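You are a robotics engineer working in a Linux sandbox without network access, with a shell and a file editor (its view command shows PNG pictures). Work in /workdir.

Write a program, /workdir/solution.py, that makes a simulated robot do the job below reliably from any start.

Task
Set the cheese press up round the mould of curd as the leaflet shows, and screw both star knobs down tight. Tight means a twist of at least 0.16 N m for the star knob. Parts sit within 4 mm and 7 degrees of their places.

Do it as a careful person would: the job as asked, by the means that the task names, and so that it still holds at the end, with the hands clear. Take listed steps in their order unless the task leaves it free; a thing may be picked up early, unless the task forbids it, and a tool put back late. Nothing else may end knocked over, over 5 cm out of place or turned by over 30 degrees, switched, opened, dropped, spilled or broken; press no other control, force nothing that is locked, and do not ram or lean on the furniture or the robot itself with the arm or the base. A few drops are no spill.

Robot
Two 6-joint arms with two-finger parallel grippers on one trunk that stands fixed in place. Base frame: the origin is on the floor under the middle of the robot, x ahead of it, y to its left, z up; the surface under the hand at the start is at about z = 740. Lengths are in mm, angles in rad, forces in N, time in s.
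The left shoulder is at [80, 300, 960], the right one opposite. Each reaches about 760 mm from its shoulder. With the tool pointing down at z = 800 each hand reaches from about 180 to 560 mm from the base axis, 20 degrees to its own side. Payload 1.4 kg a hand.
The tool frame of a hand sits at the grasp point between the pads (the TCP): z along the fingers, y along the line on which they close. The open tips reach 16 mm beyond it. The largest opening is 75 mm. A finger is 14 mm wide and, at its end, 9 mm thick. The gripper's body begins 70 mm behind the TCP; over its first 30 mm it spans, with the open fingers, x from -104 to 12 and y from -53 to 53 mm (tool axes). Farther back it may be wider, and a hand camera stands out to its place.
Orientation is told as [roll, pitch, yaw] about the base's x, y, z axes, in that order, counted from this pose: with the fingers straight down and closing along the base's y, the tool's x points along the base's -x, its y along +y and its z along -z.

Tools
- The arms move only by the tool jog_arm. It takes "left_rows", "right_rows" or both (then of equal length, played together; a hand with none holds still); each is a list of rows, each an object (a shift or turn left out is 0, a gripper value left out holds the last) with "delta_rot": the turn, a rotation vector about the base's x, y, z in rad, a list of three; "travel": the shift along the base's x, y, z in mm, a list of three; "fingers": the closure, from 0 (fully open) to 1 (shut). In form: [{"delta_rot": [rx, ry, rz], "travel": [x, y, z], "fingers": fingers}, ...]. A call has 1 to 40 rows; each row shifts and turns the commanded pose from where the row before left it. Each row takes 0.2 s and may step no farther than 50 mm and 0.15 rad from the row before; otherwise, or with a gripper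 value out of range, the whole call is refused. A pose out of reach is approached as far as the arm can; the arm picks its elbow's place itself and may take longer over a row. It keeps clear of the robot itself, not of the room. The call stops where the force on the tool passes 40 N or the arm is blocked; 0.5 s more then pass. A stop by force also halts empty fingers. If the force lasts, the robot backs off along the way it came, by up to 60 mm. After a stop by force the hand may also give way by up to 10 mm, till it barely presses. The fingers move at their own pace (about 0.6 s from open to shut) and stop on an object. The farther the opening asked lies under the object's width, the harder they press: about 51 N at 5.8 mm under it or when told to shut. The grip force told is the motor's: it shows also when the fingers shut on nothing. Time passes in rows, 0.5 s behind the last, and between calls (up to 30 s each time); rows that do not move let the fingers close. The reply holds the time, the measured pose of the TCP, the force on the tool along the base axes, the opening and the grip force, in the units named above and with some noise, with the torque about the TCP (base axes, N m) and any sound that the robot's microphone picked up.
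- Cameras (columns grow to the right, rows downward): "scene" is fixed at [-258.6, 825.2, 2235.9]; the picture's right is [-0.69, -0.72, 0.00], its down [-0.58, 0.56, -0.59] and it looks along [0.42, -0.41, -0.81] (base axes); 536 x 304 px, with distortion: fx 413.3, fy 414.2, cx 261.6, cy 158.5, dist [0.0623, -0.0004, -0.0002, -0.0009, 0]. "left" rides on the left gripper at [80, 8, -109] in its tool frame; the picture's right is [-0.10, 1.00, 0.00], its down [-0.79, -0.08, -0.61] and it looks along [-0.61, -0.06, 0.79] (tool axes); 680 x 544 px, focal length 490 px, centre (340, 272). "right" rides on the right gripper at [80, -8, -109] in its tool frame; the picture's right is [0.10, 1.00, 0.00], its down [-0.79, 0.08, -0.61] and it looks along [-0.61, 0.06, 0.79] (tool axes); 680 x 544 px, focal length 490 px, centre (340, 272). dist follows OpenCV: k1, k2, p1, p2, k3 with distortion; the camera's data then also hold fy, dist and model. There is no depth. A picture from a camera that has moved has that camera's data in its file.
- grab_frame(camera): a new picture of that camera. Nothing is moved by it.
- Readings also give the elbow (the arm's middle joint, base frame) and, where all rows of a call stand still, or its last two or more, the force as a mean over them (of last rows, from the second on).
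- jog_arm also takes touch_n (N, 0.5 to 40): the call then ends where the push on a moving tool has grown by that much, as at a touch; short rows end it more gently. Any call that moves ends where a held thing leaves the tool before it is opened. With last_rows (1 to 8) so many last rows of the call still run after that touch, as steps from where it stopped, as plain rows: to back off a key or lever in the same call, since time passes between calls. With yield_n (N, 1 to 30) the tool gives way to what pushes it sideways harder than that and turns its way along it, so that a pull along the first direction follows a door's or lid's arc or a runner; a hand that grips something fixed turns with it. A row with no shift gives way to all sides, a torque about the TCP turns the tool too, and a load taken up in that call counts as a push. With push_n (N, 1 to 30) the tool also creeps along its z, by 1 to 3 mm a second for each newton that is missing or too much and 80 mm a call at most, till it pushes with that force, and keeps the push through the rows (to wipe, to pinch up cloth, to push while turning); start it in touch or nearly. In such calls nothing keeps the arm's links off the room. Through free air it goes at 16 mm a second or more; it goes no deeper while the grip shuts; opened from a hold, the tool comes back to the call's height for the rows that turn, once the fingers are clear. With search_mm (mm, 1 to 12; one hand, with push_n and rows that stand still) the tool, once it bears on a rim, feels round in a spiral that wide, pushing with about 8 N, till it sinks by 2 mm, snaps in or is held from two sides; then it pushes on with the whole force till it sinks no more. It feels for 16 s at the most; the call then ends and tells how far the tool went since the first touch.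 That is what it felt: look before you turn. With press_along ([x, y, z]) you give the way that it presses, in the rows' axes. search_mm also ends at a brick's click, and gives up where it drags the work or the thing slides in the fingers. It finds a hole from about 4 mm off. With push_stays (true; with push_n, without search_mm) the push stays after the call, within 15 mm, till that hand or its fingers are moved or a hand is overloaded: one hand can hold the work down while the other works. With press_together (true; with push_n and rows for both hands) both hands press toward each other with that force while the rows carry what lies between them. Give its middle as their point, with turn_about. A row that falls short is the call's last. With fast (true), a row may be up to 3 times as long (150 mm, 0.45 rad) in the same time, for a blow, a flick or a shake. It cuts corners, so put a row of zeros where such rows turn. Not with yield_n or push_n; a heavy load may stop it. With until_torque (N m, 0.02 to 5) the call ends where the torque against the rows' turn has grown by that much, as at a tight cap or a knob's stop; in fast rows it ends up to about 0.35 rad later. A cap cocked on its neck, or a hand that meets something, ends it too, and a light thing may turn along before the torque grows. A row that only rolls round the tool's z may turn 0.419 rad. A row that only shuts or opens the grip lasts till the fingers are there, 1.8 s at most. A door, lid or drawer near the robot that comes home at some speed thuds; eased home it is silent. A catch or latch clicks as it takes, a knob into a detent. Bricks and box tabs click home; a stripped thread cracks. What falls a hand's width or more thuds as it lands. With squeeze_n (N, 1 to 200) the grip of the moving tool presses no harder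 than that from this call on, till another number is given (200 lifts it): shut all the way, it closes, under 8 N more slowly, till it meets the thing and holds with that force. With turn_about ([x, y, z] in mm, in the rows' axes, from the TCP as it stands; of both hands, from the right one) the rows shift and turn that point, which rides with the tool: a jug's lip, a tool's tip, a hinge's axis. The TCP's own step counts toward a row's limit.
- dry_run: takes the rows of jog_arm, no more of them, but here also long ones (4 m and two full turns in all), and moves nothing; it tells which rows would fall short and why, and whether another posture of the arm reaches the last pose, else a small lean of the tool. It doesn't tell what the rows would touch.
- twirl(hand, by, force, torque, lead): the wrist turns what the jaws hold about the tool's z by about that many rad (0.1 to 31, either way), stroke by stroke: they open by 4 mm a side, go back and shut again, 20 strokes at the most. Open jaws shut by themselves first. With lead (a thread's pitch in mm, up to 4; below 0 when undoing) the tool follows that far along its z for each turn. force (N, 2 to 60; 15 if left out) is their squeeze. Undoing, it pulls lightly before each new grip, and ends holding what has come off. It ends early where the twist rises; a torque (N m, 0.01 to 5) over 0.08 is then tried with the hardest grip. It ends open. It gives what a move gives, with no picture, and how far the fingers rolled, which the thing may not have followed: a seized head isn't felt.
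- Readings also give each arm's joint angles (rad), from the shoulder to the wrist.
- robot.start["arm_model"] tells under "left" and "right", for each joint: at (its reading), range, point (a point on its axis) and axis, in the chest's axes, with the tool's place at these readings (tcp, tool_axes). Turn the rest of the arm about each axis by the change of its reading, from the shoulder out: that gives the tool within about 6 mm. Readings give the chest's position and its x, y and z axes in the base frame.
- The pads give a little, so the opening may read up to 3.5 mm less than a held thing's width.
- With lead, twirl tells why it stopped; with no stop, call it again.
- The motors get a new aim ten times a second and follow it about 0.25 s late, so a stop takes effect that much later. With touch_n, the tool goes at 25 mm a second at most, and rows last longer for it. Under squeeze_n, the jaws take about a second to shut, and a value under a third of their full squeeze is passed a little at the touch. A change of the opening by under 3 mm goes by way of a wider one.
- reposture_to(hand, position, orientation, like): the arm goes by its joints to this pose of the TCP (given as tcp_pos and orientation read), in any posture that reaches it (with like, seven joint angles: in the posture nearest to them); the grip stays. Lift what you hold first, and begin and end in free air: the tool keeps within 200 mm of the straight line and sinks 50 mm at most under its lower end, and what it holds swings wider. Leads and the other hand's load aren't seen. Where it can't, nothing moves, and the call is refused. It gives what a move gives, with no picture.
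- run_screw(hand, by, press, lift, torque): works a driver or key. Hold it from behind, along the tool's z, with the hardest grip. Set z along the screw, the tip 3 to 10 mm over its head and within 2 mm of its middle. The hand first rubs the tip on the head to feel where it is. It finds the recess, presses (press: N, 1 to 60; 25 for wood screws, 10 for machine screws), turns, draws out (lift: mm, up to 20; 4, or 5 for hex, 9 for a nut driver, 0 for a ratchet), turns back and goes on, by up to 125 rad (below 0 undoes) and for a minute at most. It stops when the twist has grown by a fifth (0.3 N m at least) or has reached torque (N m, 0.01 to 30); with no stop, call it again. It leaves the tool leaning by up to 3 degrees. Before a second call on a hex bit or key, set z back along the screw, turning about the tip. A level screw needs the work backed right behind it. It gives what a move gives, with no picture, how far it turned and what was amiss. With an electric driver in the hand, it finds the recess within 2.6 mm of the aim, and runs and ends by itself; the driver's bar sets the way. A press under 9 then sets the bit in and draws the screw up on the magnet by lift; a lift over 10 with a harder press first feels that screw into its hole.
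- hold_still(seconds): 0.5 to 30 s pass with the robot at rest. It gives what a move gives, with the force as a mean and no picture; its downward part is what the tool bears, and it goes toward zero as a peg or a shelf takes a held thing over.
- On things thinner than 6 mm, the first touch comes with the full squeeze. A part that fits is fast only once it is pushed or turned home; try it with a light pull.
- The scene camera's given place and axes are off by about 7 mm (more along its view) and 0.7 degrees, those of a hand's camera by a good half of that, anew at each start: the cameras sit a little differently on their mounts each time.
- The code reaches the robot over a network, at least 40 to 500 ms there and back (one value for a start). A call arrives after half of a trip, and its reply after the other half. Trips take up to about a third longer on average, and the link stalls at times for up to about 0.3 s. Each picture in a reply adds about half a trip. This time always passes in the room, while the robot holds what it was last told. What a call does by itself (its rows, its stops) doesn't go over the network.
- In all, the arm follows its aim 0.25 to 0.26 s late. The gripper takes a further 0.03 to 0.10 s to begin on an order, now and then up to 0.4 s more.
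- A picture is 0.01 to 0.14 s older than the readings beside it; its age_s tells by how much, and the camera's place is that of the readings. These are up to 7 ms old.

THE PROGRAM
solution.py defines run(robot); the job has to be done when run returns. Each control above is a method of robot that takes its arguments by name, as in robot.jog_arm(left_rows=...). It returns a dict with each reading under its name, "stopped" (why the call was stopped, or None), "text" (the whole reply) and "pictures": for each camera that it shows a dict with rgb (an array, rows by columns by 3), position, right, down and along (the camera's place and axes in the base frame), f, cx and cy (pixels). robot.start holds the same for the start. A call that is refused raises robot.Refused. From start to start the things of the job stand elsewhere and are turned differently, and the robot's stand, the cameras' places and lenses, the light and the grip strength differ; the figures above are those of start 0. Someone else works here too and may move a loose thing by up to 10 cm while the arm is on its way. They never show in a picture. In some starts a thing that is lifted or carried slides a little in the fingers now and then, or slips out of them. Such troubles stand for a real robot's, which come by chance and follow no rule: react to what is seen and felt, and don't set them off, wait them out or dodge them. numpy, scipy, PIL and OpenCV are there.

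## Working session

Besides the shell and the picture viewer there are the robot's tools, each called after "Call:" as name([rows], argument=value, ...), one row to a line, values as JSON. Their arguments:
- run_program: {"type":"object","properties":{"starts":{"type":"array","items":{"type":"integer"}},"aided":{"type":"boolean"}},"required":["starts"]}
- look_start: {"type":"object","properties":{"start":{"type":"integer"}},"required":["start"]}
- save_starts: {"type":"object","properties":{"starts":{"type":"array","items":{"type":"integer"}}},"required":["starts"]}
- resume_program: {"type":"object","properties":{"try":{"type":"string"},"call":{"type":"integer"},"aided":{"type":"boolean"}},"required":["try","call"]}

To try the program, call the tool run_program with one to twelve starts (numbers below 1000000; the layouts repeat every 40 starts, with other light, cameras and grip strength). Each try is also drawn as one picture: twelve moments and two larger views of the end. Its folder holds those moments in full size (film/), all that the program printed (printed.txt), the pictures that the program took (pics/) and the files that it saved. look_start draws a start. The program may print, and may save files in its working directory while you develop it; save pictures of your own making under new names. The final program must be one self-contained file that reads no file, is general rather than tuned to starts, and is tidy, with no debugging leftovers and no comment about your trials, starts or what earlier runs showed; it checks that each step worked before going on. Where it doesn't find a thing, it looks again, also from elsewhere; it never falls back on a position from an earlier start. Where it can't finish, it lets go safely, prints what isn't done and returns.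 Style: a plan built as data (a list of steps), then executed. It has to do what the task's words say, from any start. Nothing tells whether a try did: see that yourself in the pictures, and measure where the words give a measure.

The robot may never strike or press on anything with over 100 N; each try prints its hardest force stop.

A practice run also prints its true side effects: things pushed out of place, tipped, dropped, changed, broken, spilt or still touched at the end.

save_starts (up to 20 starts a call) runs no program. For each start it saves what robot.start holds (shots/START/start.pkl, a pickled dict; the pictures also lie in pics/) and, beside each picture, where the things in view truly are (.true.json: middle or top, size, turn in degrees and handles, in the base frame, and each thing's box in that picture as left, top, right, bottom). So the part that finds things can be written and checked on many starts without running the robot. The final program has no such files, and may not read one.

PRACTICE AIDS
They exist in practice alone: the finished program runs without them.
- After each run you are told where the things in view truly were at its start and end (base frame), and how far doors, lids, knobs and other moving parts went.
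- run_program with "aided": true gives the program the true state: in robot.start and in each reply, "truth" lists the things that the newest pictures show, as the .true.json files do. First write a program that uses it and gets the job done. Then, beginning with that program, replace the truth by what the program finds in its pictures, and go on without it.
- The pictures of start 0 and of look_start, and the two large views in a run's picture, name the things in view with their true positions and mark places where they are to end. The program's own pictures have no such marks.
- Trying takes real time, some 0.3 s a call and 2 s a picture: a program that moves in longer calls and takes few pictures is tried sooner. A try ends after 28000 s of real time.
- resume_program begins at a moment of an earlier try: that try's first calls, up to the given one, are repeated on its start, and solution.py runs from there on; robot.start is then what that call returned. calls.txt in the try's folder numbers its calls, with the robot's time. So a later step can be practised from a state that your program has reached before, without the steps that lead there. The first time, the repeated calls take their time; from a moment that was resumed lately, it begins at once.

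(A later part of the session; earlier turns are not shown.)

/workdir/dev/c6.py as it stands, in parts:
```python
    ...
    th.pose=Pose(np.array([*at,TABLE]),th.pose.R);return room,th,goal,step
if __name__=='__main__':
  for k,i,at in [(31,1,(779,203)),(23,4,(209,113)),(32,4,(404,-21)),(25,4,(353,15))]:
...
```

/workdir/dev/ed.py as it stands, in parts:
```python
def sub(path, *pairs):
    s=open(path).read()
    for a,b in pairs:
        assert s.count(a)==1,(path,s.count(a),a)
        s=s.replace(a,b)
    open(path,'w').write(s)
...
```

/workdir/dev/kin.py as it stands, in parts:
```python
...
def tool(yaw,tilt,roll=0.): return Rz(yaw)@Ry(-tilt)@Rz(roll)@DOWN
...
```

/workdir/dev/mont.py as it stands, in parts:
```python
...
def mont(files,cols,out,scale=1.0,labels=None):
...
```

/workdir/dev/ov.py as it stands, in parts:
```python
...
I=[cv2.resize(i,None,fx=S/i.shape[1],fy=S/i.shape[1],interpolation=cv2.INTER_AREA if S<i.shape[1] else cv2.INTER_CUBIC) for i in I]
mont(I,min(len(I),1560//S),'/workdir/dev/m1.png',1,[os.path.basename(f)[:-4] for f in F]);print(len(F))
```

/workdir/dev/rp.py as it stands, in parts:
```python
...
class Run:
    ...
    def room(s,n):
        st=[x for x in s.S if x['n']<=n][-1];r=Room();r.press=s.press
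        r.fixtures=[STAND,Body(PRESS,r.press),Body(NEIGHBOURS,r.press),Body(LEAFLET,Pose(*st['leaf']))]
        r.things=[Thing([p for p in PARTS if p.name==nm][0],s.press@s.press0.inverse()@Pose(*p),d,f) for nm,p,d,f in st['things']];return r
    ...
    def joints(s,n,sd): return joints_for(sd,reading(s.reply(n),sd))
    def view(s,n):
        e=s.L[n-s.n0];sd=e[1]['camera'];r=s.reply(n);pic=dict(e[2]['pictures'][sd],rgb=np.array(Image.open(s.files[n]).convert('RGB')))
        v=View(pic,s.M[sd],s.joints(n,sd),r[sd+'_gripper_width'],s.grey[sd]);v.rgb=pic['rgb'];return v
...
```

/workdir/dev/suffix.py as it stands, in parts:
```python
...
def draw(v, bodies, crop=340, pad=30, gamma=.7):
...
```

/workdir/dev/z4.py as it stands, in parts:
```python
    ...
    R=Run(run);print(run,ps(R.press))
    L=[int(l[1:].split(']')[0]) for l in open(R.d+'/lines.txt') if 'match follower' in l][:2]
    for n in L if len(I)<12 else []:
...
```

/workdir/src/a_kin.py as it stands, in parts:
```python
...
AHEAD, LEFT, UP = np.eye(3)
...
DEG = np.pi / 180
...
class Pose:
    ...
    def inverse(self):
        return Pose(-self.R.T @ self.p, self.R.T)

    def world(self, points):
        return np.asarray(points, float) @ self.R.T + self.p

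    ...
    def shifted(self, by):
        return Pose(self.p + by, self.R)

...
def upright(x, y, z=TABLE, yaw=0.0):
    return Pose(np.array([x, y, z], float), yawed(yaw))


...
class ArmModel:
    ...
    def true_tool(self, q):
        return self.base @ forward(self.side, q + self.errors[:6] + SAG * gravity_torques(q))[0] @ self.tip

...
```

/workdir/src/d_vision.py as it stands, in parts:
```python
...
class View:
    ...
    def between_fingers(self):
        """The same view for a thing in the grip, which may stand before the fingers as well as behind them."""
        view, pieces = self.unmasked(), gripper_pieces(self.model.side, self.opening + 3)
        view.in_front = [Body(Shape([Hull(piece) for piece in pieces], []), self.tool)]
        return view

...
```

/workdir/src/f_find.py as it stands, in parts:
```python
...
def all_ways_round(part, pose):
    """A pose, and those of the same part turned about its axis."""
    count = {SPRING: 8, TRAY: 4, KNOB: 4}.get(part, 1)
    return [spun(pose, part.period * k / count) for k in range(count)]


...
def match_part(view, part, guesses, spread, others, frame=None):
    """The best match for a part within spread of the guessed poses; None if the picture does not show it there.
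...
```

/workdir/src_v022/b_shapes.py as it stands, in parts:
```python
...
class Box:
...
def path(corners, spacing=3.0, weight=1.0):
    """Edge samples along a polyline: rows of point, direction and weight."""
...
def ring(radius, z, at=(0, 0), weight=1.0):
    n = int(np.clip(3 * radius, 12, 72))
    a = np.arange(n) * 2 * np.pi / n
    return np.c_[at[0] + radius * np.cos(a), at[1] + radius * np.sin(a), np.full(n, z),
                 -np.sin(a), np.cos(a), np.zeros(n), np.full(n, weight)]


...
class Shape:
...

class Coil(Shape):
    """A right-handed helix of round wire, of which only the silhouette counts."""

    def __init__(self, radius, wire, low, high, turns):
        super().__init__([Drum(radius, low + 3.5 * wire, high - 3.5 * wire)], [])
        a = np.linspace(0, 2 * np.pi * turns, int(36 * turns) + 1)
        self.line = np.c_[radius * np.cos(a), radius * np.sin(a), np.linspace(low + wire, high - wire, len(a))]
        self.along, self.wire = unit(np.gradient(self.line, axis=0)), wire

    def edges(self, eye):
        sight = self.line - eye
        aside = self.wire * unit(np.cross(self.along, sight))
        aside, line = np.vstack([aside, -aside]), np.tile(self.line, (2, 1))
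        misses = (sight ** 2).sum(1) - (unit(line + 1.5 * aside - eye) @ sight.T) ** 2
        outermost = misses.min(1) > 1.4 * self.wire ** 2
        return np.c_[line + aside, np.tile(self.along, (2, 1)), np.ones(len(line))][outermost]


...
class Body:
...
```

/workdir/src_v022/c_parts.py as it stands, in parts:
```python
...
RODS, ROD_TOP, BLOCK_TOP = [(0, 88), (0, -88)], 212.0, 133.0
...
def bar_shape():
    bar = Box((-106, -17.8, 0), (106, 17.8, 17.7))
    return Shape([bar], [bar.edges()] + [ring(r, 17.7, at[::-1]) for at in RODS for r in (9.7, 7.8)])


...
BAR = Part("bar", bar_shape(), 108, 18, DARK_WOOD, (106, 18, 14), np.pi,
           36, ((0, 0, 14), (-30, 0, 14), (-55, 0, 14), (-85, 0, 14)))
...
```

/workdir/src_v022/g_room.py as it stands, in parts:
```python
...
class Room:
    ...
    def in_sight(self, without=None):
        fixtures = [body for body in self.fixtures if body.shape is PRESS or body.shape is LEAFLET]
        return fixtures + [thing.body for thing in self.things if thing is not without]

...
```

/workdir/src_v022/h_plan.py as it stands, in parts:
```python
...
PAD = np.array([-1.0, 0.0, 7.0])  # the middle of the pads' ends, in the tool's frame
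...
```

```bash
cd /workdir; export OMP_NUM_THREADS=1; cp -r src src_v025; cat > dev/f1.py <<'E'
"""replay the bar's in-hand matches with old and new shape"""
from rp import *
import re
class Slender(Shape):
    def edges(self, eye):
        sight = self.marks[:, :3] - eye
        spans = np.cumsum(np.linalg.norm(np.cross(self.marks[:, 3:6], sight), axis=1) / (sight ** 2).sum(1))
        return self.marks[np.searchsorted(spans, np.linspace(0, spans[-1], N, endpoint=False))]
N=400
def circ(r,z,at): 
    p=ring(r,z,at)[:,:3];return path(np.vstack([p,p[:1]]),1.1)
def new_shape():
    bar = Box((-106, -17.8, 0), (106, 17.8, 17.7))
    return Slender([bar], [bar.edges(1)] + [circ(r, 17.7, at[::-1]) for at in RODS for r in (9.7, 7.8)])
OLD=BAR.shape;NEW=new_shape()
def episodes(d):
    L=open(d+'/lines.txt').read().split('\n');E=[];cur=None;m=None
    for l in L:
        if not l.startswith('['): continue
        n=int(l[1:l.index(']')])
        if ' plan ' in l: cur=None;m=None;grip=l if 'plan bar' in l else None
        elif ' match bar' in l: m=l
        elif re.search(r'open . 0 ->',l) and m and cur is None:
            x=re.search(r'bar \[(.*?)\] y(\S+)',m);p=[float(a) for a in x[1].split()]
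            cur=dict(n=n,pose=upright(*p,float(x[2])*DEG),loads=[],grip=grip,side='left' if 'open l' in l else 'right');E.append(cur)
        elif '  load shift' in l and cur: cur['loads'].append(n)
    return E
def sight(view,held,others,part=BAR):
    pose, frame = view.tool @ held, Pose(view.tool.world(PAD), view.tool.R)
    match = match_part(view, part, [pose], [3, 0.8, 3, 0.02, 0.05, 0.02], others, frame)
    if not match or match.score < 0.65:
        guesses = all_ways_round(part, pose.shifted(-UP * 5))
        slid = match_part(view, part, guesses, [8, 1, 8, 0.03, 0.2, 0.03], others, frame)
        match = slid if slid and (not match or slid.score > match.score + 0.06) else match
    return (view.tool.inverse() @ match.pose,match) if match else (held,None)
if __name__=='__main__':
  I=[];T=[]
  for d in sorted(sum([glob.glob(f'/workdir/runs/{a}*') for a in sys.argv[1:]],[])):
    R=Run(d)
    for e in episodes(d):
        sd=e['side'];tool=R.M[sd].true_tool(R.joints(e['n'],sd));h0=tool.inverse()@e['pose']
        print(d[-12:],e['n'],e['grip'].split('l0.0')[-1][:34]);room=R.room(e['n']);oth=room.in_sight()
        oth=[b for b in oth if b.shape is not BAR.shape and b.shape is not OLD and b.shape is not NEW]
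        for nm,S in (('old',OLD),('new',NEW)):
            BAR.shape=S;h=h0;out=[]
            for k,n in enumerate(e['loads'][:4]):
                v=R.view(n).between_fingers();h,m=sight(v,h,oth)
                r=h0.inverse()@h;a=r.world([[-88,0,9],[88,0,9]])-[[-88,0,9],[88,0,9]]
                out.append(f"{a[0,0]:+.1f} y{a[0,1]:+.1f},{a[1,1]:+.1f} z{a[0,2]:+.1f},{a[1,2]:+.1f} ({m.score if m else 0:.2f})")
                if nm=='new' and k==1: I.append(draw(v,[Body(S,v.tool@h)],crop=390,others=oth));T.append(f'{d[-3:]} {n}')
            print('   ',nm,' | '.join(out),flush=True)
  mont(I[:16],4,'/workdir/dev/m1.png',1,T[:16])
E
cd dev; python f1.py 025
```

```text
025_start137 175  right tilt 35 at (-85, 0, 14) cos
    old +0.9 y+0.7,-0.6 z-0.3,-0.3 (0.79) | -0.2 y+0.9,-0.6 z+0.1,-0.1 (0.79) | -0.4 y+1.0,-0.4 z+0.2,-0.1 (0.79) | -0.3 y+1.0,-0.4 z+0.1,-0.2 (0.81)
    new -0.9 y+0.8,-0.5 z+0.3,-2.1 (0.81) | -0.8 y+0.9,-0.3 z+0.4,-0.1 (0.83) | -0.9 y+0.9,-0.2 z+0.4,-0.1 (0.83) | -0.9 y+0.9,-0.2 z+0.4,-0.2 (0.82)
025_start138 305  36s
    old +1.7 y-1.3,+1.9 z+1.0,+0.8 (0.72) | +1.9 y-0.5,+1.9 z+0.8,+0.9 (0.80)
    new +1.9 y-1.5,+1.9 z+0.9,+0.9 (0.77) | +2.0 y-0.6,+1.9 z+0.7,+1.0 (0.82)
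025_start138 323  left tilt 60 at (-85, 0, 14) cost
    old +0.5 y-0.1,+0.0 z-4.6,-0.1 (0.94) | +0.5 y-0.1,+0.0 z-4.7,-0.2 (0.92) | +0.6 y-0.0,+0.0 z-4.8,-0.2 (0.92) | +0.5 y+0.2,-0.3 z-4.7,-0.2 (0.93)
    new +0.8 y+0.6,-0.5 z-4.6,-0.1 (0.96) | +0.7 y+0.7,-0.6 z-4.8,-0.2 (0.96) | +0.7 y+0.8,-0.6 z-4.8,-0.2 (0.96) | +0.6 y+0.8,-0.6 z-4.7,-0.2 (0.95)
025_start139 168  right tilt 35 at (-85, 0, 14) cos
    old -0.5 y+0.0,-0.1 z-0.2,-1.8 (0.73) | -0.0 y+0.1,+0.1 z-0.3,+0.4 (0.73) | +0.1 y+0.1,+0.1 z-0.3,+0.4 (0.75) | -0.6 y+0.1,-0.0 z-0.1,-1.8 (0.70)
    new -0.7 y+0.0,-0.1 z-0.0,-2.0 (0.75) | -0.5 y+0.1,+0.3 z+0.1,+0.4 (0.77) | -0.5 y+0.0,+0.0 z+0.1,+0.3 (0.76) | -0.5 y+0.0,+0.1 z+0.0,-0.0 (0.72)
025_start142 167  left tilt 42 at (-85, 0, 14) cost
    old -0.0 y-0.2,-0.6 z-0.2,+0.1 (0.74) | +0.2 y-0.2,-0.7 z-0.3,+0.1 (0.78) | +0.2 y-0.2,-0.7 z-0.3,+0.1 (0.79) | +0.6 y-0.2,-0.8 z-0.4,+0.2 (0.80)
    new +1.2 y+0.3,-0.9 z-0.1,+0.4 (0.83) | +1.2 y+0.1,-0.9 z-0.2,+0.4 (0.84) | +1.2 y-0.1,-0.9 z-0.2,+0.3 (0.84) | +1.2 y-0.0,-0.9 z-0.3,+0.3 (0.84)
025_start144 176  right tilt 42 at (-85, 0, 14) cos
    old +2.5 y-0.8,-0.4 z-0.2,-0.3 (0.59) | +3.3 y-1.1,-0.5 z-0.4,-0.2 (0.63) | +4.0 y-1.3,-0.6 z-1.0,-0.3 (0.60) | +5.6 y-1.3,-0.6 z-0.8,-0.5 (0.64)
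    new -0.4 y-1.2,+0.2 z+0.4,+0.1 (0.59) | -1.1 y-1.2,+0.1 z+0.8,+0.2 (0.68) | -0.9 y-1.3,-0.1 z+0.7,+0.2 (0.69) | -0.8 y-1.3,-0.2 z+0.7,+0.2 (0.69)
025_start146 212  left tilt 47 at (-85, 0, 14) cost
    old +0.3 y-0.9,-0.2 z+0.7,+0.4 (0.66) | -3.8 y-1.1,-0.4 z+0.4,-0.1 (0.70) | -4.1 y-1.0,-0.4 z+0.4,-0.2 (0.74) | -4.3 y-0.8,-0.5 z+0.4,-0.2 (0.74)
    new +3.9 y-0.5,-0.6 z+0.6,+0.7 (0.73) | +3.8 y-0.7,-0.6 z+0.4,+0.7 (0.69) | +3.8 y-0.7,-0.6 z+0.4,+0.7 (0.71) | +4.0 y-0.4,-0.7 z+0.4,+0.7 (0.70)
025_start146 305  left tilt 42 at (-85, 0, 14) cost
    old +0.2 y-0.2,-0.1 z-0.4,-0.0 (0.64) | -0.3 y-0.4,-0.1 z-0.7,-0.2 (0.69) | -0.5 y-0.4,-0.1 z-0.7,-0.2 (0.67) | -1.2 y-0.4,-0.1 z-0.8,-0.3 (0.67)
    new +3.1 y-0.0,-0.4 z-0.2,+0.5 (0.74) | +3.1 y-0.0,-0.3 z-0.3,+0.6 (0.78) | +3.0 y+0.0,-0.3 z-0.3,+0.6 (0.78) | +3.2 y-0.0,-0.3 z-0.4,+0.6 (0.73)
025_start149 171  right tilt 47 at (-85, 0, 14) cos
    old -0.1 y-0.2,-0.2 z-0.0,+0.5 (0.78) | +0.0 y-0.2,-0.8 z-0.2,-0.2 (0.77) | -1.5 y-0.2,-0.8 z-2.8,-27.3 (0.94) | -1.7 y-0.2,-0.7 z-2.7,-27.3 (0.95)
    new -0.7 y-0.2,+0.2 z+0.1,+0.6 (0.87) | -0.5 y-0.2,+0.4 z-0.0,+0.5 (0.86) | -0.5 y-0.2,+0.4 z-0.0,+0.6 (0.86) | -0.5 y-0.2,+0.3 z-0.1,+0.6 (0.85)
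025_start150 185  right tilt 35 at (-85, 0, 14) cos
    old +0.5 y-0.3,-0.6 z-0.3,-0.6 (0.81) | +0.6 y-0.3,-0.7 z-0.3,-0.8 (0.79) | +0.8 y-0.3,-0.8 z-0.4,-1.0 (0.82) | +0.9 y-0.2,-0.7 z-0.5,-0.9 (0.79)
    new +0.2 y-0.4,-0.5 z-0.2,-0.5 (0.84) | +0.2 y-0.4,-0.6 z-0.1,-0.8 (0.79) | +0.1 y-0.4,-0.7 z-0.1,-0.9 (0.83) | +0.3 y-0.4,-0.7 z-0.3,-0.9 (0.82)
025_start152 211  right tilt 47 at (-85, 0, 14) cos
    old -0.1 y+0.3,-0.0 z-0.1,+0.5 (0.80) | -1.2 y+0.3,+0.1 z-2.3,-22.6 (0.92) | -1.5 y+0.3,+0.1 z-2.2,-22.6 (0.94) | -1.2 y+0.3,+0.1 z-2.2,-22.6 (0.93)
    new -0.9 y+0.3,-0.6 z+0.1,+0.3 (0.84) | -0.7 y+0.4,-0.2 z+0.0,+0.1 (0.81) | -0.7 y+0.4,-0.0 z+0.0,+0.2 (0.83) | -0.8 y+0.4,+0.1 z+0.0,+0.2 (0.81)
025_start152 303  right tilt 42 at (-85, 0, 14) cos
    old +1.7 y+0.3,-0.1 z-0.2,+0.2 (0.79) | +3.5 y+0.3,-0.3 z-0.4,-0.1 (0.76) | +4.6 y+0.3,-0.3 z-0.6,-0.2 (0.75) | +5.2 y+0.4,-0.2 z-0.7,-0.3 (0.76)
    new -0.4 y+0.5,+0.4 z+0.4,+0.3 (0.81) | -1.1 y+0.5,+0.4 z+0.4,+0.4 (0.80) | -0.6 y+0.5,-0.0 z+0.4,-0.4 (0.82) | -0.7 y+0.5,+0.5 z+0.5,+0.2 (0.80)
025_start154 169  right tilt 35 at (-85, 0, 14) cos
    old +0.6 y+0.9,+0.1 z-0.3,-0.2 (0.76) | +0.1 y+1.1,+0.2 z-0.1,-0.1 (0.79) | +0.2 y+1.1,+0.2 z-0.2,-0.1 (0.79) | +0.3 y+1.1,+0.2 z-0.2,-0.2 (0.80)
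    new -0.6 y+1.0,+0.3 z+0.1,-0.1 (0.76) | -0.4 y+1.0,+0.4 z+0.1,-0.1 (0.84) | -0.4 y+1.0,+0.5 z+0.1,-0.1 (0.84) | -0.4 y+1.0,+0.5 z+0.1,-0.2 (0.82)
025_start156 167  right tilt 35 at (-85, 0, 14) cos
    old -0.3 y-0.8,-1.4 z+0.6,+1.0 (0.72) | +0.1 y-0.8,-1.5 z+0.4,+0.9 (0.70) | +0.1 y-0.8,-1.5 z+0.4,+0.8 (0.70) | +0.1 y-0.8,-1.5 z+0.4,+0.8 (0.74)
    new -1.0 y-1.0,-1.2 z+0.9,+0.9 (0.74) | -0.7 y-1.0,-1.4 z+0.8,+0.9 (0.75) | -0.8 y-1.0,-1.3 z+0.9,+0.9 (0.77) | -0.7 y-1.0,-1.4 z+0.8,+0.8 (0.76)
025_start158 246  17s
    old -0.2 y+0.5,-0.9 z+0.3,-1.7 (0.67) | -0.2 y+0.6,-0.9 z+0.2,-1.7 (0.67)
    new -0.4 y+0.5,-0.7 z+0.5,+0.2 (0.71) | -0.5 y+0.5,-0.6 z+0.5,+0.0 (0.75)
025_start158 264  left tilt 68 at (-55, 0, 14) cost
    old +0.3 y-0.4,+1.4 z+0.4,+1.5 (0.91) | +0.5 y-0.5,+1.6 z+0.4,+1.8 (0.83) | +0.9 y-0.6,+1.7 z+0.5,+1.8 (0.77) | +1.1 y-0.7,+1.7 z+0.6,+1.6 (0.80)
    new -0.1 y-0.4,+0.9 z+0.3,+2.2 (0.86) | -0.3 y-0.4,+1.3 z+0.1,+2.0 (0.81) | -0.2 y-0.4,+1.3 z+0.1,+1.9 (0.81) | -0.2 y-0.4,+1.3 z+0.2,+2.5 (0.82)
```

View /workdir/dev/m1.png

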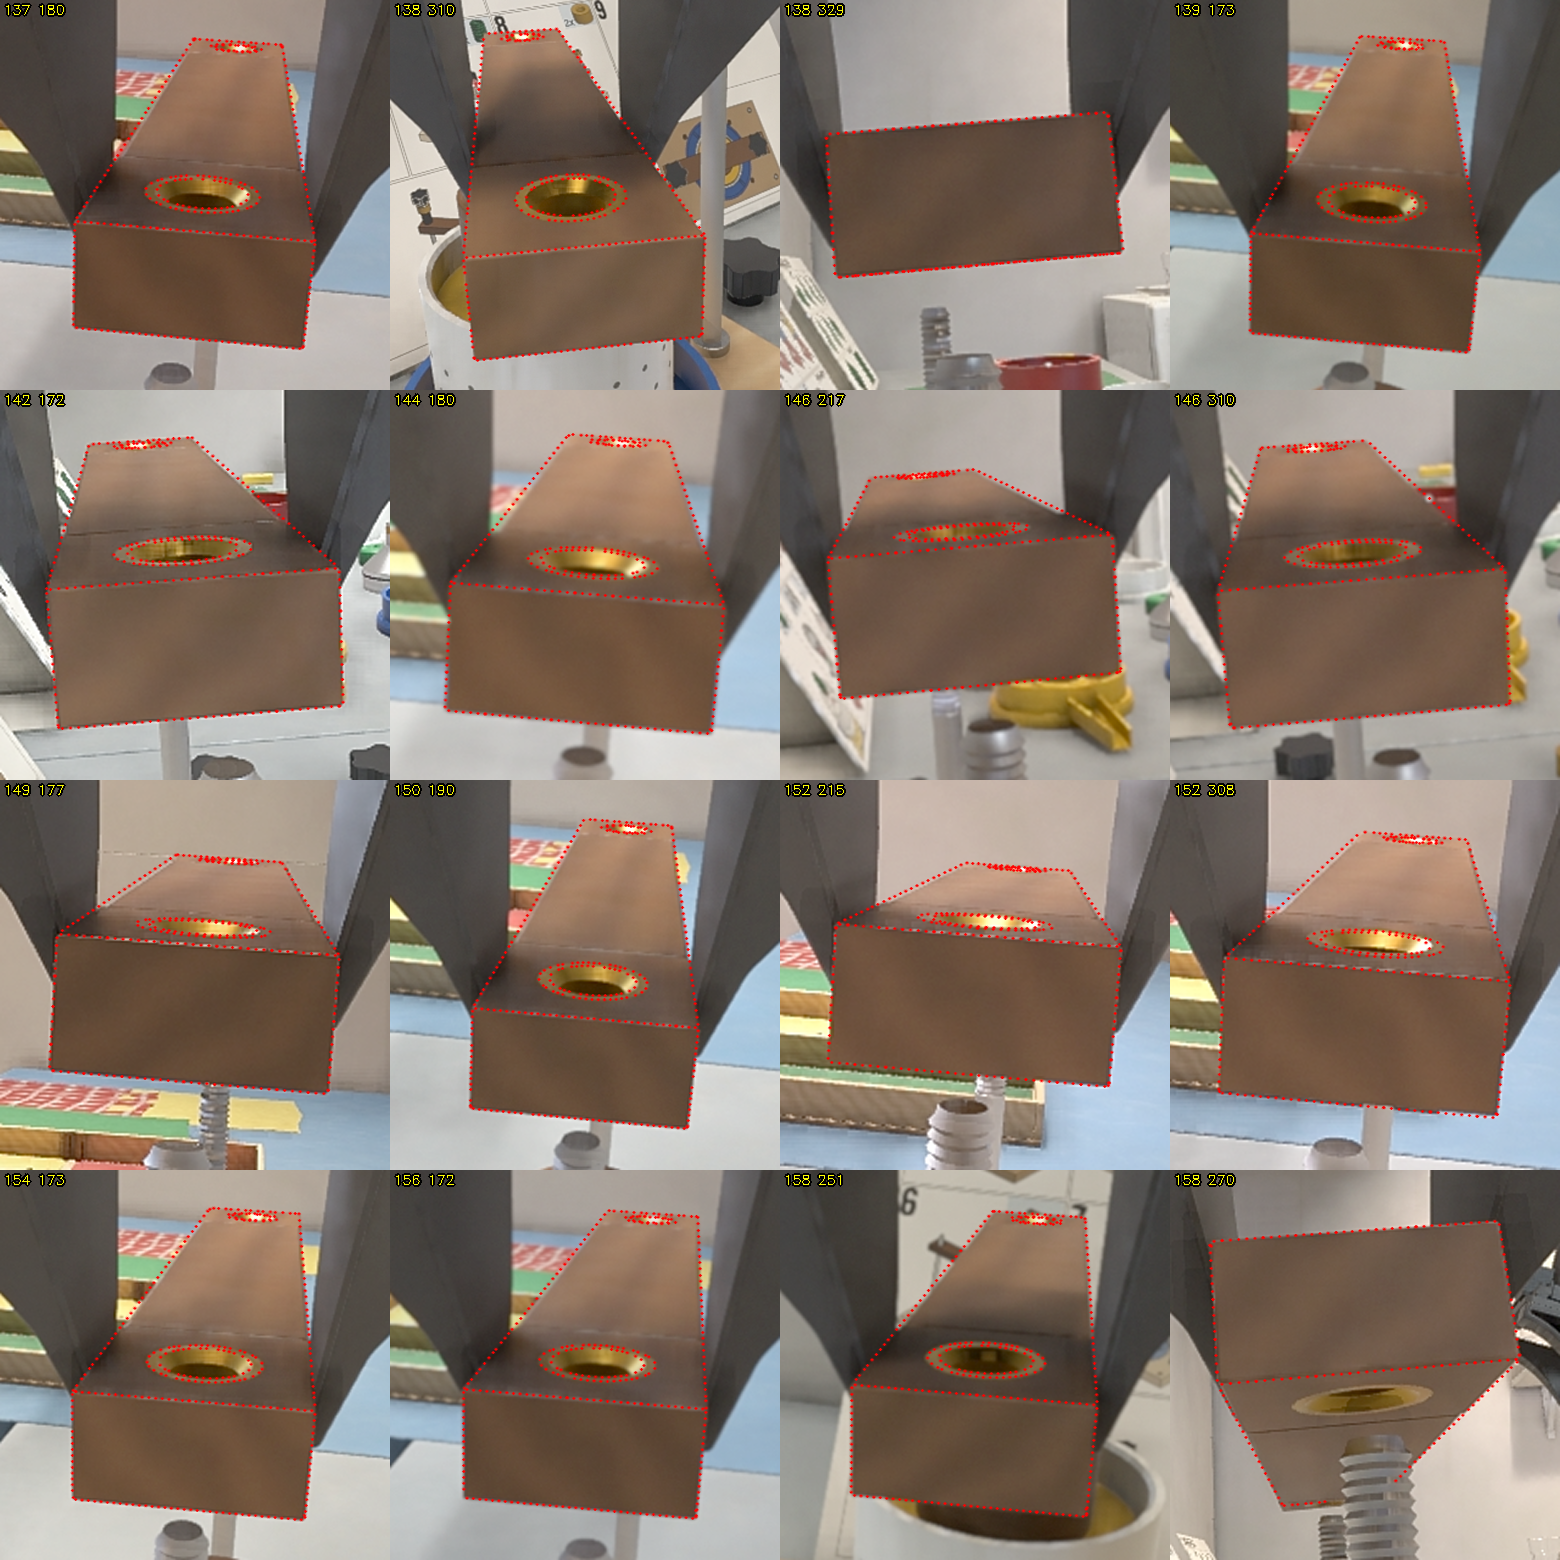

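```bash
cd /workdir; export OMP_NUM_THREADS=1; cat dev/ed.py; python - <<'E'
from dev.ed import sub
sub('src/b_shapes.py','''class Coil(Shape):''','''class Slender(Shape):
    """A long shape, much foreshortened from close by, whose samples are spread evenly as the eye sees them."""

    def edges(self, eye):
        sight = self.marks[:, :3] - eye
        spans = np.cumsum(np.linalg.norm(np.cross(self.marks[:, 3:6], sight), axis=1) / (sight ** 2).sum(1))
        return self.marks[np.searchsorted(spans, np.linspace(0, spans[-1], 360, endpoint=False))]


class Coil(Shape):''')
sub('src/c_parts.py','return Shape([bar], [bar.edges()] +','return Slender([bar], [bar.edges(2)] +')
E
cd dev; sed -i 's/^OLD=BAR.shape;NEW=new_shape()/OLD=new_shape();NEW=BAR.shape/' f1.py; python f1.py 022 024 2>&1 | cut -c1-160
```

```text
def sub(path, *pairs):
    s=open(path).read()
    for a,b in pairs:
        assert s.count(a)==1,(path,s.count(a),a)
        s=s.replace(a,b)
    open(path,'w').write(s)
def between(path,a,b,new):
    s=open(path).read();i=s.index(a);j=s.index(b,i) if b else len(s)
    open(path,'w').write(s[:i]+new+s[j:])
022_start100 167  left tilt 47 at (-85, 0, 14) cost
    old +1.4 y-1.3,+0.6 z+1.1,+0.3 (0.71) | +0.7 y-1.7,+0.5 z+0.6,+0.2 (0.77) | +0.9 y-1.7,+0.4 z+0.6,+0.2 (0.71) | +0.7 y-1.9,+0.5 z+0.7,+0.1 (0.75)
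    new +0.2 y-0.2,+0.5 z+1.1,+0.0 (0.61) | -0.1 y-1.9,+0.6 z+1.0,+0.0 (0.68) | -0.0 y-2.2,+0.6 z+1.0,+0.0 (0.67) | +0.1 y-2.7,+0.6 z+1.2,+0.0 (0.67)
022_start105 163  right tilt 35 at (-85, 0, 14) cos
    old -0.8 y+0.4,+0.1 z+0.6,-0.0 (0.80) | -0.7 y+0.4,+0.2 z+0.5,-0.1 (0.83) | -0.7 y+0.4,+0.2 z+0.5,-0.1 (0.80) | -0.7 y+0.4,+0.3 z+0.5,-0.1 (0.80)
    new -0.4 y+0.4,-0.2 z+0.3,-0.1 (0.79) | -0.5 y+0.4,+0.0 z+0.4,+0.0 (0.82) | -0.5 y+0.4,+0.1 z+0.4,-0.0 (0.80) | -0.4 y+0.5,+0.1 z+0.3,-0.1 (0.80)
022_start108 170  left tilt 35 at (-85, 0, 14) cost
    old -0.5 y-0.2,-1.5 z+0.2,-0.1 (0.79) | -0.5 y-0.6,-1.5 z+0.2,-0.2 (0.86) | -0.4 y-0.7,-1.5 z+0.1,-0.1 (0.87) | -0.4 y-0.6,-1.5 z-0.0,-0.1 (0.82)
    new -1.3 y-0.5,-1.3 z+0.2,-0.5 (0.71) | -1.2 y-0.5,-1.5 z+0.2,-0.5 (0.78) | -1.0 y-0.6,-1.5 z+0.1,-0.4 (0.79) | -0.9 y-0.6,-1.5 z+0.0,-0.3 (0.80)
022_start111 170  18s
    old +0.2 y-1.1,+0.2 z-2.1,-0.3 (0.77) | -0.1 y-1.1,+0.2 z+0.2,-0.5 (0.74)
    new +0.1 y-1.0,+0.2 z+0.4,-0.4 (0.73) | -0.2 y-1.0,+0.2 z+0.2,-0.6 (0.75)
022_start111 185  left tilt 68 at (-85, 0, 14) cost
    old +0.9 y-1.2,+0.0 z+2.3,-0.1 (0.82) | +1.1 y-1.4,+0.0 z+2.0,-0.2 (0.83) | +1.1 y-1.4,+0.0 z+2.0,-0.2 (0.84) | +1.0 y-1.3,+0.0 z+1.9,-0.2 (0.83)
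    new -0.0 y-1.3,+0.1 z+1.4,+0.1 (0.91) | +0.1 y-1.4,+0.1 z+1.3,+0.0 (0.86) | +0.0 y-1.4,+0.1 z+1.3,+0.1 (0.86) | +0.1 y-1.3,+0.1 z+1.2,+0.0 (0.86)
022_start115 185  left tilt 35 at (-85, 0, 14) cost
    old +0.2 y-0.4,-0.6 z+0.2,-0.3 (0.89) | +0.2 y-0.5,-0.6 z+0.1,-0.3 (0.88) | +0.2 y-0.5,-0.6 z+0.1,-0.3 (0.89) | +0.3 y-0.5,-0.6 z-0.0,-0.2 (0.87)
    new -0.1 y-0.5,-0.5 z+0.2,-0.5 (0.84) | -0.3 y-0.6,-0.5 z+0.1,-0.5 (0.83) | -0.4 y-0.6,-0.5 z+0.0,-0.6 (0.84) | -0.4 y-0.6,-0.6 z-0.0,-0.6 (0.83)
022_start119 171  right tilt 35 at (-85, 0, 14) cos
    old +0.9 y-1.0,-1.4 z-0.5,-0.5 (0.68) | -0.8 y-1.3,-0.9 z+0.5,-0.2 (0.80) | -0.9 y-1.3,-0.8 z+0.6,-0.2 (0.77) | -0.9 y-1.3,-0.9 z+0.5,-0.3 (0.78)
    new +0.7 y-1.0,-1.3 z-0.3,-0.5 (0.75) | +0.4 y-1.0,-1.1 z-0.1,-0.4 (0.75) | +0.3 y-1.1,-1.1 z-0.0,-0.4 (0.74) | +0.2 y-1.1,-1.1 z+0.0,-0.5 (0.74)
024_start122 166  right tilt 42 at (-85, 0, 14) cos
    old -1.9 y-1.4,-0.0 z+1.0,+0.2 (0.75) | -2.0 y-1.3,-0.2 z+1.1,+0.2 (0.79) | -1.9 y-1.3,-0.2 z+1.1,+0.2 (0.78) | -1.9 y-1.4,-0.3 z+1.1,+0.1 (0.77)
    new +0.9 y-0.9,-0.9 z+0.3,-0.1 (0.62) | +0.1 y-1.1,-0.9 z+0.3,+0.0 (0.65) | -0.1 y-1.1,-0.9 z+0.4,+0.0 (0.64) | +0.2 y-1.1,-0.9 z+0.5,-0.1 (0.64)
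024_start124 166 [159] plan bar [331.4 -55.7 740.1]
    old -1.4 y-0.3,-0.1 z+1.3,-1.9 (0.79) | -1.2 y-0.3,-0.1 z+1.3,-2.1 (0.84) | -1.2 y-0.3,-0.1 z+1.3,-2.1 (0.83) | -1.2 y-0.3,+0.1 z+1.4,-0.2 (0.82)
    new -0.5 y-0.1,-0.1 z+1.1,-0.0 (0.76) | -0.5 y-0.1,-0.1 z+1.1,-0.1 (0.82) | -0.6 y-0.2,-0.1 z+1.1,-0.2 (0.82) | -0.7 y-0.2,-0.1 z+1.1,-0.2 (0.80)
024_start125 176  left tilt 35 at (-85, 0, 14) cost
    old +0.7 y-2.1,+0.2 z+0.2,+0.3 (0.84) | +0.8 y-2.3,+0.2 z+0.1,+0.3 (0.86) | +0.8 y-2.2,+0.2 z+0.1,+0.3 (0.87) | +0.8 y-2.0,+0.2 z-0.0,+0.3 (0.83)
    new +0.4 y-2.2,+0.2 z+0.3,+0.1 (0.82) | +0.4 y-2.3,+0.3 z+0.1,+0.1 (0.78) | +0.5 y-2.2,+0.2 z+0.2,+0.1 (0.80) | +0.4 y-2.0,+0.2 z+0.0,+0.1 (0.80)
024_start127 181  16s
    old +0.8 y-1.1,+0.6 z+0.2,+0.8 (0.82) | +1.1 y-0.4,+0.6 z+0.1,+0.9 (0.85)
    new +0.5 y-1.0,+0.6 z+0.1,+0.7 (0.76) | +0.9 y-0.7,+0.6 z+0.1,+0.8 (0.78)
024_start127 204  left tilt 60 at (-85, 0, 14) cost
    old +0.1 y-0.4,+0.4 z-4.5,-0.5 (0.97) | +0.2 y-0.3,+0.4 z-4.6,-0.5 (0.97) | +0.2 y-0.2,+0.4 z-4.6,-0.5 (0.97) | +0.2 y-0.2,+0.5 z-4.6,-0.5 (0.95)
    new +0.1 y-0.4,+0.4 z-1.1,-0.1 (0.97) | +0.3 y-0.4,+0.4 z-4.6,-0.5 (0.98) | +0.2 y-0.4,+0.4 z-4.6,-0.5 (0.98) | +0.2 y-0.4,+0.4 z-4.6,-0.5 (0.98)
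024_start128 173  11s
    old -0.2 y+0.3,-0.7 z-1.5,+0.2 (0.75) | +0.1 y-0.4,-0.8 z+0.3,+0.5 (0.75)
    new -0.6 y+0.3,-0.5 z-1.4,-0.3 (0.74) | -0.1 y+0.4,-0.7 z-2.0,+0.1 (0.80)
024_start128 189  left tilt 47 at (-85, 0, 14) cost
    old +0.9 y-0.4,+0.1 z+1.1,-0.3 (0.73) | +1.1 y-0.5,+0.1 z+1.1,-0.3 (0.72) | +1.3 y-0.6,+0.0 z+1.1,-0.3 (0.72) | +1.6 y-0.6,-0.0 z+1.2,-0.2 (0.74)
    new +0.6 y+0.1,+0.1 z+1.8,-0.3 (0.70) | +0.7 y-2.1,-0.0 z+1.7,-0.4 (0.65) | +1.1 y-3.1,-0.1 z+2.0,-0.3 (0.68) | +1.3 y-3.2,-0.1 z+2.2,-0.3 (0.67)
024_start130 174  left tilt 42 at (-85, 0, 14) cost
    old +0.6 y-1.2,-0.5 z-0.8,+0.5 (0.71) | +0.5 y-1.2,-0.5 z-0.9,+0.5 (0.77) | +0.6 y-1.1,-0.5 z-1.0,+0.5 (0.76) | +0.5 y-1.4,-0.5 z-1.0,+0.5 (0.74)
    new -0.2 y-1.3,-0.5 z-0.9,+0.3 (0.73) | -0.1 y-1.1,-0.5 z-1.1,+0.3 (0.73) | -0.1 y-1.1,-0.5 z-1.1,+0.3 (0.73) | -0.3 y-1.3,-0.5 z-1.1,+0.3 (0.73)
024_start131 212 [203] plan bar [316.6 -95.8 740.5]
    old +0.8 y-0.6,-0.5 z+0.0,+0.2 (0.74) | +1.0 y-0.9,-0.5 z-0.1,+0.3 (0.83) | +1.0 y-0.8,-0.5 z-0.1,+0.3 (0.82) | +1.0 y-0.8,-0.5 z-0.1,+0.3 (0.81)
    new -0.0 y-1.0,-0.4 z-0.1,+0.0 (0.73) | +0.1 y-1.0,-0.4 z-0.1,+0.1 (0.77) | +0.3 y-0.9,-0.5 z-0.1,+0.1 (0.75) | +0.0 y-0.9,-0.5 z-0.2,+0.0 (0.74)
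024_start133 172  34s
    old +0.9 y-0.2,+1.3 z-2.1,+0.6 (0.73) | +0.9 y-0.1,+1.3 z-2.6,+0.6 (0.74)
    new +0.7 y-0.7,+1.2 z+0.6,+0.5 (0.68) | +0.6 y-0.3,+1.3 z+0.4,+0.4 (0.73)
024_start133 188  left tilt 68 at (-55, 0, 14) cost
    old +1.2 y+0.8,-0.2 z+2.2,-0.4 (0.72) | +1.6 y+0.8,-0.2 z+2.3,-0.4 (0.68) | +1.7 y+1.0,-0.1 z+2.5,-0.4 (0.74) | +1.3 y+0.9,-0.2 z+2.5,-0.4 (0.69)
    new -0.1 y+0.7,-0.2 z+1.7,+0.0 (0.82) | +0.1 y+0.7,-0.2 z+1.5,-0.1 (0.81) | +0.1 y+0.6,-0.2 z+1.6,-0.1 (0.80) | +0.1 y+0.5,-0.2 z+1.5,-0.1 (0.82)
024_start134 175  left tilt 35 at (-85, 0, 14) cost
    old +0.6 y-0.0,+1.0 z-1.0,+0.3 (0.71) | +0.4 y-0.1,+1.0 z+0.8,+0.3 (0.82) | +0.3 y+0.1,+1.0 z+0.7,+0.3 (0.81) | +0.3 y+0.1,+1.0 z+0.6,+0.3 (0.79)
    new -1.7 y-0.1,+0.8 z+0.7,-0.6 (0.72) | -1.1 y-0.0,+1.0 z+0.8,-0.2 (0.72) | -0.8 y+0.1,+1.1 z+0.8,-0.1 (0.73) | -0.5 y+0.1,+1.1 z+0.7,-0.0 (0.72)
024_start136 185  left tilt 53 at (-85, 0, 14) cost
    old +0.0 y-1.3,+1.4 z+0.7,+0.3 (0.95) | -0.2 y-0.9,+1.5 z+0.7,+0.3 (0.97) | -0.1 y-0.5,+1.5 z+0.7,+0.3 (0.95) | -0.3 y-0.2,+1.5 z+0.7,+0.3 (0.96)
    new -0.3 y-0.0,-0.0 z+0.7,+0.3 (0.91) | -0.6 y+0.1,-0.1 z+0.7,+0.3 (0.95) | -0.6 y+0.2,-0.2 z+0.7,+0.3 (0.95) | -0.6 y+0.4,-0.3 z+0.7,+0.3 (0.95)
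024_start143 186  right tilt 35 at (-85, 0, 14) cos
    old -0.3 y-0.4,-0.1 z+0.1,-1.1 (0.80) | -0.2 y-0.5,-0.2 z+0.2,+1.0 (0.83) | -0.3 y-0.4,+0.3 z+0.2,+1.0 (0.82) | -0.1 y-0.4,-0.1 z+0.0,-1.0 (0.80)
    new +0.6 y-0.3,-0.0 z-0.2,+0.9 (0.80) | +0.6 y-0.3,-0.0 z-0.2,+0.9 (0.78) | +0.5 y-0.4,-0.0 z-0.1,+0.9 (0.80) | +0.7 y-0.4,+0.0 z-0.2,+0.8 (0.81)
024_start153 181  left tilt 25 at (-30, 0, 14) cost
    old +0.6 y-0.7,-2.1 z-2.5,+0.6 (0.72) | +0.3 y-0.9,-2.0 z+0.3,+0.6 (0.72) | +0.3 y-0.9,-2.0 z+0.3,+0.6 (0.70) | +0.2 y-1.0,-2.0 z+0.2,+0.6 (0.67)
    new -0.5 y-1.1,-1.8 z+0.4,-0.3 (0.64) | -0.2 y-1.0,-1.9 z+0.4,+0.1 (0.70) | -0.1 y-1.0,-1.9 z+0.4,+0.2 (0.67) | -0.1 y-1.1,-1.9 z+0.4,+0.2 (0.67)Traceback (most recent call last):
  File "<stdin>", line 2, in <module>
  File "/workdir/dev/ed.py", line 3, in sub
    for a,b in pairs:
        ^^^
ValueError: too many values to unpack (expected 2)
```

```bash
cd /workdir; for s in 138 146 152 158; do echo == $s; grep -B7 -A1 "something is in its way" runs/025_start$s/lines.txt | cut -c1-200; done; echo; grep -h "changed by as much" runs/02[45]_*/lines.txt | wc -l
```

```text
== 138
[80]   mv l 2 [742. 168. 817.] err [0.4 0.8 2.4] [ 0.  -0.4  0.2] F [-4.2, 0.2, 1.4] w 28.1  
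[81]  match mould [739.  128.5 740.9] y-0.0 l0.1 shift [ 1.   1.5 -0.5] sc 0.73 fill -0.15 n61
[82]   mv l 1 [744. 169. 816.] err [-0.   0.   0.1] [-0.1  0.  -0.1] F [-2.2, 1.3, 0.6] w 28.1  
[83]   open l 0 -> 6.4 56.7 
[84]   mv l 1 [744. 169. 843.] err [ -6.6   0.8 -24.3] [ 0.5  2.3 -0. ] F [-0.9, -0.1, -2.7] w 5.9  
[85]   mv l 1 [744. 169. 843.] err [-11.   3. -25.] [1.1 3.8 0.1] F [-0.8, 0.1, -0.3] w 5.8 stopped in row 2 (left hand): the force on the tool changed by as much as w 
[86]   mv l 1 [744. 169. 843.] err [ -9.9   2.2 -23.2] [0.7 3.3 0. ] F [1.6, -0.3, -2.6] w 5.8  
[86] TROUBLE the left hand was stopped: something is in its way
[87]   mv l 1 [744. 169. 832.] err [-3.4  1.4 -5.4] [ 0.6  1.7 -0. ] F [-2.1, 0.6, -2.2] w 5.7  
--
[100]   mv l 2 [743. 171. 817.] err [-1.3  0.2 -1.2] [-0.2 -0.2 -0.1] F [-1.0, -0.6, -0.7] w 28.7  
[101]  match mould [739.3 129.9 741.2] y0.3 l0.1 shift [ 0.4 -0.4 -0.2] sc 0.74 fill -0.18 n65
[102]   mv l 1 [744. 171. 817.] err [-0.6  0.4  0. ] [-0.1  0.1 -0.1] F [-2.9, 0.2, 0.9] w 28.7  
[103]   open l 0 -> 5.7 55.5 
[104]   mv l 1 [743. 171. 844.] err [ -6.2  -0.1 -23.2] [0.6 2.5 0.1] F [7.2, -0.4, -3.9] w 5.6  
[105]   mv l 1 [743. 171. 844.] err [ -8.3   0.5 -24.6] [1.  3.3 0.1] F [1.2, -0.3, -0.4] w 5.6 stopped in row 1 (left hand): the force on the tool changed by as much as w 
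[106]   mv l 1 [743. 171. 844.] err [ -8.5   1.2 -22.8] [0.8 2.9 0.1] F [-0.8, 0.1, -3.4] w 5.6  
[106] TROUBLE the left hand was stopped: something is in its way
[107]   mv l 1 [743. 171. 832.] err [-5.6  1.3 -8.6] [ 0.4  2.1 -0.2] F [0.1, 0.1, -3.2] w 5.6  
[108]   mv l 1 [743. 171. 832.] err [ -6.3   2.6 -13.4] [1.  2.2 0.2] F [0.2, -1.3, 0.5] w 5.5 stopped in row 2 (left hand): the force on the tool changed by as much as w 
[109]   mv l 1 [743. 171. 832.] err [ -6.5   1.2 -11.8] [ 0.5  2.1 -0.2] F [10.6, -2.0, -3.0] w 5.5  
[109] TROUBLE the left hand was stopped: something is in its way
[110]   mv l 2 [577. 206. 832.] err [ -4.5   1.6 -10.5] [0.6 2.4 0.1] F [5.3, -0.7, -7.7] w 5.5  
--
[145]   mv l 1 [523. -80. 876.] err [ -8.    6.8 -19. ] [1.8 2.9 0.3] F [2.8, -0.9, -1.7] w 4.8 stopped in row 3 (left hand): the force on the tool changed by as much as w 
[145]  creep 1 steps [ -8.    6.8 -12.5] then [ -8.    6.8 -12.5]
[146]  load shift [ 0. -0. -0.] turn [ 0.  0. -0.] sc 0.75 fill 0.01 n202 
[146]  assembly [3.5 0.6 1.7] 0.47 n154
[147]   mv l 2 [523. -78. 875.] err [ -4.3   2.1 -15.3] [1.  1.5 0.3] F [-2.9, 1.5, -5.1] w 4.8  
[148]   mv l 1 [523. -78. 875.] err [ -8.6   6.2 -14.3] [1.8 2.9 0.1] F [0.9, -0.9, -3.2] w 4.8 stopped in row 2 (left hand): the force on the tool changed by as much as w 
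[149]   mv l 1 [523. -78. 875.] err [-10.3   4.8 -21.1] [ 1.7  3.5 -0.2] F [-4.6, 3.8, -3.2] w 4.7 stopped in row 1 (left hand): the force on the tool changed by as much as w 
[149] TROUBLE the left hand was stopped: something is in its way
[150]   mv l 3 [558. 126. 832.] err [-7.7 -1.  -3.6] [0.6 1.5 0. ] F [-2.5, 1.5, -2.9] w 4.6  
--
[169]   mv r 2 [541. 186. 819.] err [ 0.1 -1.4  1.4] [-0.1 -0.1  0.4] F [-3.0, -2.3, 1.3] w 27.7  
[170]  match mould [575.4 162.1 743.4] y0.1 l0.1 shift [ 1.   0.2 -0.1] sc 0.70 fill 0.47 n82
[171]   mv r 1 [542. 186. 819.] err [0.1 0.1 0.4] [-0.2 -0.  -0.1] F [-1.8, -2.1, -0.2] w 27.7  
[172]   open r 0 -> 5.9 56.0 
[173]   mv r 1 [542. 187. 846.] err [ -4.8  -4.7 -23.7] [-1.7  1.8  0. ] F [0.3, -0.8, -4.0] w 5.9  
[174]   mv r 1 [542. 187. 846.] err [ -4.9  -5.8 -24.4] [-1.8  2.3 -0.3] F [0.1, 0.6, 0.0] w 6.1 stopped in row 1 (right hand): the force on the tool changed by as much as  
[175]   mv r 1 [542. 187. 846.] err [ -6.1  -6.  -23. ] [-2.1  2.5 -0.2] F [0.3, -0.8, -2.2] w 6.1  
[175] TROUBLE the right hand was stopped: something is in its way
[176]   mv r 1 [542. 187. 832.] err [-4.8 -4.2 -8.7] [-1.1  1.5  0.2] F [1.8, 1.9, -3.6] w 6.1  
[177]   mv r 1 [542. 187. 832.] err [ -5.2  -4.7 -11.4] [-1.3  1.9  0. ] F [-0.6, -0.5, 0.3] w 6.1 stopped in row 2 (right hand): the force on the tool changed by as much as  
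[178]   mv r 1 [542. 187. 832.] err [ -4.8  -4.4 -10.7] [-1.2  1.8 -0.1] F [-1.7, -1.9, -1.4] w 6.0  
[178] TROUBLE the right hand was stopped: something is in its way
[179]   mv r 1 [460. 190. 832.] err [ -2.2  -1.4 -10.8] [-1.1  0.6  0.1] F [0.3, 1.6, -2.5] w 5.4  
== 146
[78]   open l 0 -> 4.9 54.9 
[79]   mv l 1 [581. 298. 845.] err [-14.4   1.  -23.2] [ 0.1  3.9 -0.1] F [0.2, -0.3, -4.2] w 4.9  
[80]   mv l 1 [581. 298. 845.] err [-0.8  2.1 -1.8] [0.5 1.  0.3] F [-0.6, -0.5, -3.8] w 4.9  
[81]  load shift [ 1.   0.6 -0.7] turn [0.  0.  0.1] sc 0.71 fill 0.06 n217 
[82]   mv l 2 [469.  68. 873.] err [ 7.4  1.  11.1] [ 3.3 -0.4 -0.6] F [-3.4, 2.8, -4.0] w 4.9  
[83]   mv l 1 [469.  68. 873.] err [-2.6  2.8 -7.7] [ 3.2  2.6 -0.7] F [-8.6, 6.8, -3.9] w 4.9 stopped in row 1 (left hand): the force on the tool changed by as much as w 
[84]   mv l 1 [469.  68. 873.] err [ -8.2   4.3 -17.8] [ 3.1  4.2 -0.6] F [-1.6, 1.8, -3.2] w 4.9 stopped in row 2 (left hand): the force on the tool changed by as much as w 
[84] TROUBLE the left hand was stopped: something is in its way
[85]   mv l 2 [582. 297. 832.] err [-5.7 -0.4 -6.4] [-1.5  2.5  0.5] F [-1.0, -0.6, -3.4] w 4.9  
== 152
[84]   mv l 2 [673. 126. 817.] err [-0.1 -0.2  0.4] [-0.2  0.2 -0.2] F [-5.0, 1.6, 1.2] w 28.1  
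[85]  match mould [699.7 156.4 742.6] y0.0 l0.1 shift [-0.7 -2.2 -0.2] sc 0.82 fill -0.34 n192
[86]   mv l 1 [672. 124. 817.] err [0.1 0.3 0.2] [-0.2  0.2 -0.2] F [-1.0, -0.1, -0.4] w 28.1  
[87]   open l 0 -> 5.2 56.3 
[88]   mv l 1 [673. 124. 845.] err [ -9.    2.6 -23.8] [0.7 2.9 0. ] F [-0.3, 0.2, -3.3] w 5.2  
[89]   mv l 1 [673. 124. 845.] err [-14.7   3.  -23.9] [0.9 4.6 0.1] F [-2.0, 0.7, -1.1] w 5.2 stopped in row 1 (left hand): the force on the tool changed by as much as w 
[90]   mv l 1 [673. 124. 845.] err [-11.2   3.2 -24.4] [0.8 4.2 0.1] F [-1.5, 0.0, -0.2] w 5.2 stopped in row 2 (left hand): the force on the tool changed by as much as w 
[90] TROUBLE the left hand was stopped: something is in its way
[91]   mv l 1 [673. 123. 831.] err [ -4.9   1.2 -12.3] [0.2 2.  0.2] F [-1.9, 1.3, -0.7] w 5.2  
[92]   mv l 1 [673. 123. 831.] err [ -6.6   1.2 -12.4] [0.3 2.2 0.1] F [-1.3, 0.0, -1.3] w 5.2 stopped in row 2 (left hand): the force on the tool changed by as much as w 
[93]   mv l 1 [673. 123. 831.] err [ -6.2   1.2 -12. ] [0.3 2.1 0.2] F [-1.8, 0.6, -2.3] w 5.2  
[93] TROUBLE the left hand was stopped: something is in its way
[94]   mv l 1 [523. 128. 831.] err [ -8.    2.4 -10.6] [ 0.9  2.5 -0.4] F [2.0, -1.4, -4.0] w 5.2  
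== 158
[120]   mv l 2 [667. 144. 816.] err [ 0.4 -1.5 -0.7] [ 0.  -0.2  0.1] F [-10.6, 2.8, -0.5] w 27.7  
[121]  match mould [681.5 185.4 741.2] y-0.0 l0.1 shift [ 0.4  1.5 -0.7] sc 0.85 fill 0.19 n197
[122]   mv l 1 [667. 145. 816.] err [-0.1 -1.4 -0. ] [-0.  -0.1 -0.1] F [0.8, -0.5, 0.1] w 27.7  
[123]   open l 0 -> 5.1 56.9 
[124]   mv l 1 [667. 145. 843.] err [-10.1   1.9 -22.9] [ 0.6  3.2 -0.1] F [8.2, -1.6, -3.5] w 5.1  
[125]   mv l 1 [667. 145. 843.] err [-15.4   0.9 -23.2] [-0.1  4.9 -0.5] F [-2.6, 0.7, -0.8] w 5.1 stopped in row 2 (left hand): the force on the tool changed by as much as w 
[126]   mv l 1 [667. 145. 843.] err [-12.6  -0.1 -24.6] [ 0.1  2.9 -0.4] F [10.4, -2.9, -0.8] w 5.1 stopped in row 1 (left hand): the force on the tool changed by as much as w 
[126] TROUBLE the left hand was stopped: something is in its way
[127]   mv l 1 [667. 146. 830.] err [-11.    1.2 -13.1] [ 0.2  2.6 -0.2] F [-3.3, 0.9, -1.6] w 5.1  
[128]   mv l 1 [667. 146. 830.] err [ -8.5   0.2 -14.3] [-0.2  2.1 -0.1] F [0.2, -0.5, 0.4] w 5.1 stopped in row 2 (left hand): the force on the tool changed by as much as w 
[129]   mv l 1 [667. 146. 830.] err [ -9.8   1.  -13.4] [0.2 2.7 0.1] F [-3.1, 1.4, -3.2] w 4.9  
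[129] TROUBLE the left hand was stopped: something is in its way
[130]   mv l 1 [517. 176. 830.] err [-4.2  3.5 -5. ] [0.4 1.6 0.1] F [2.4, -0.2, -5.9] w 4.9  

36
```

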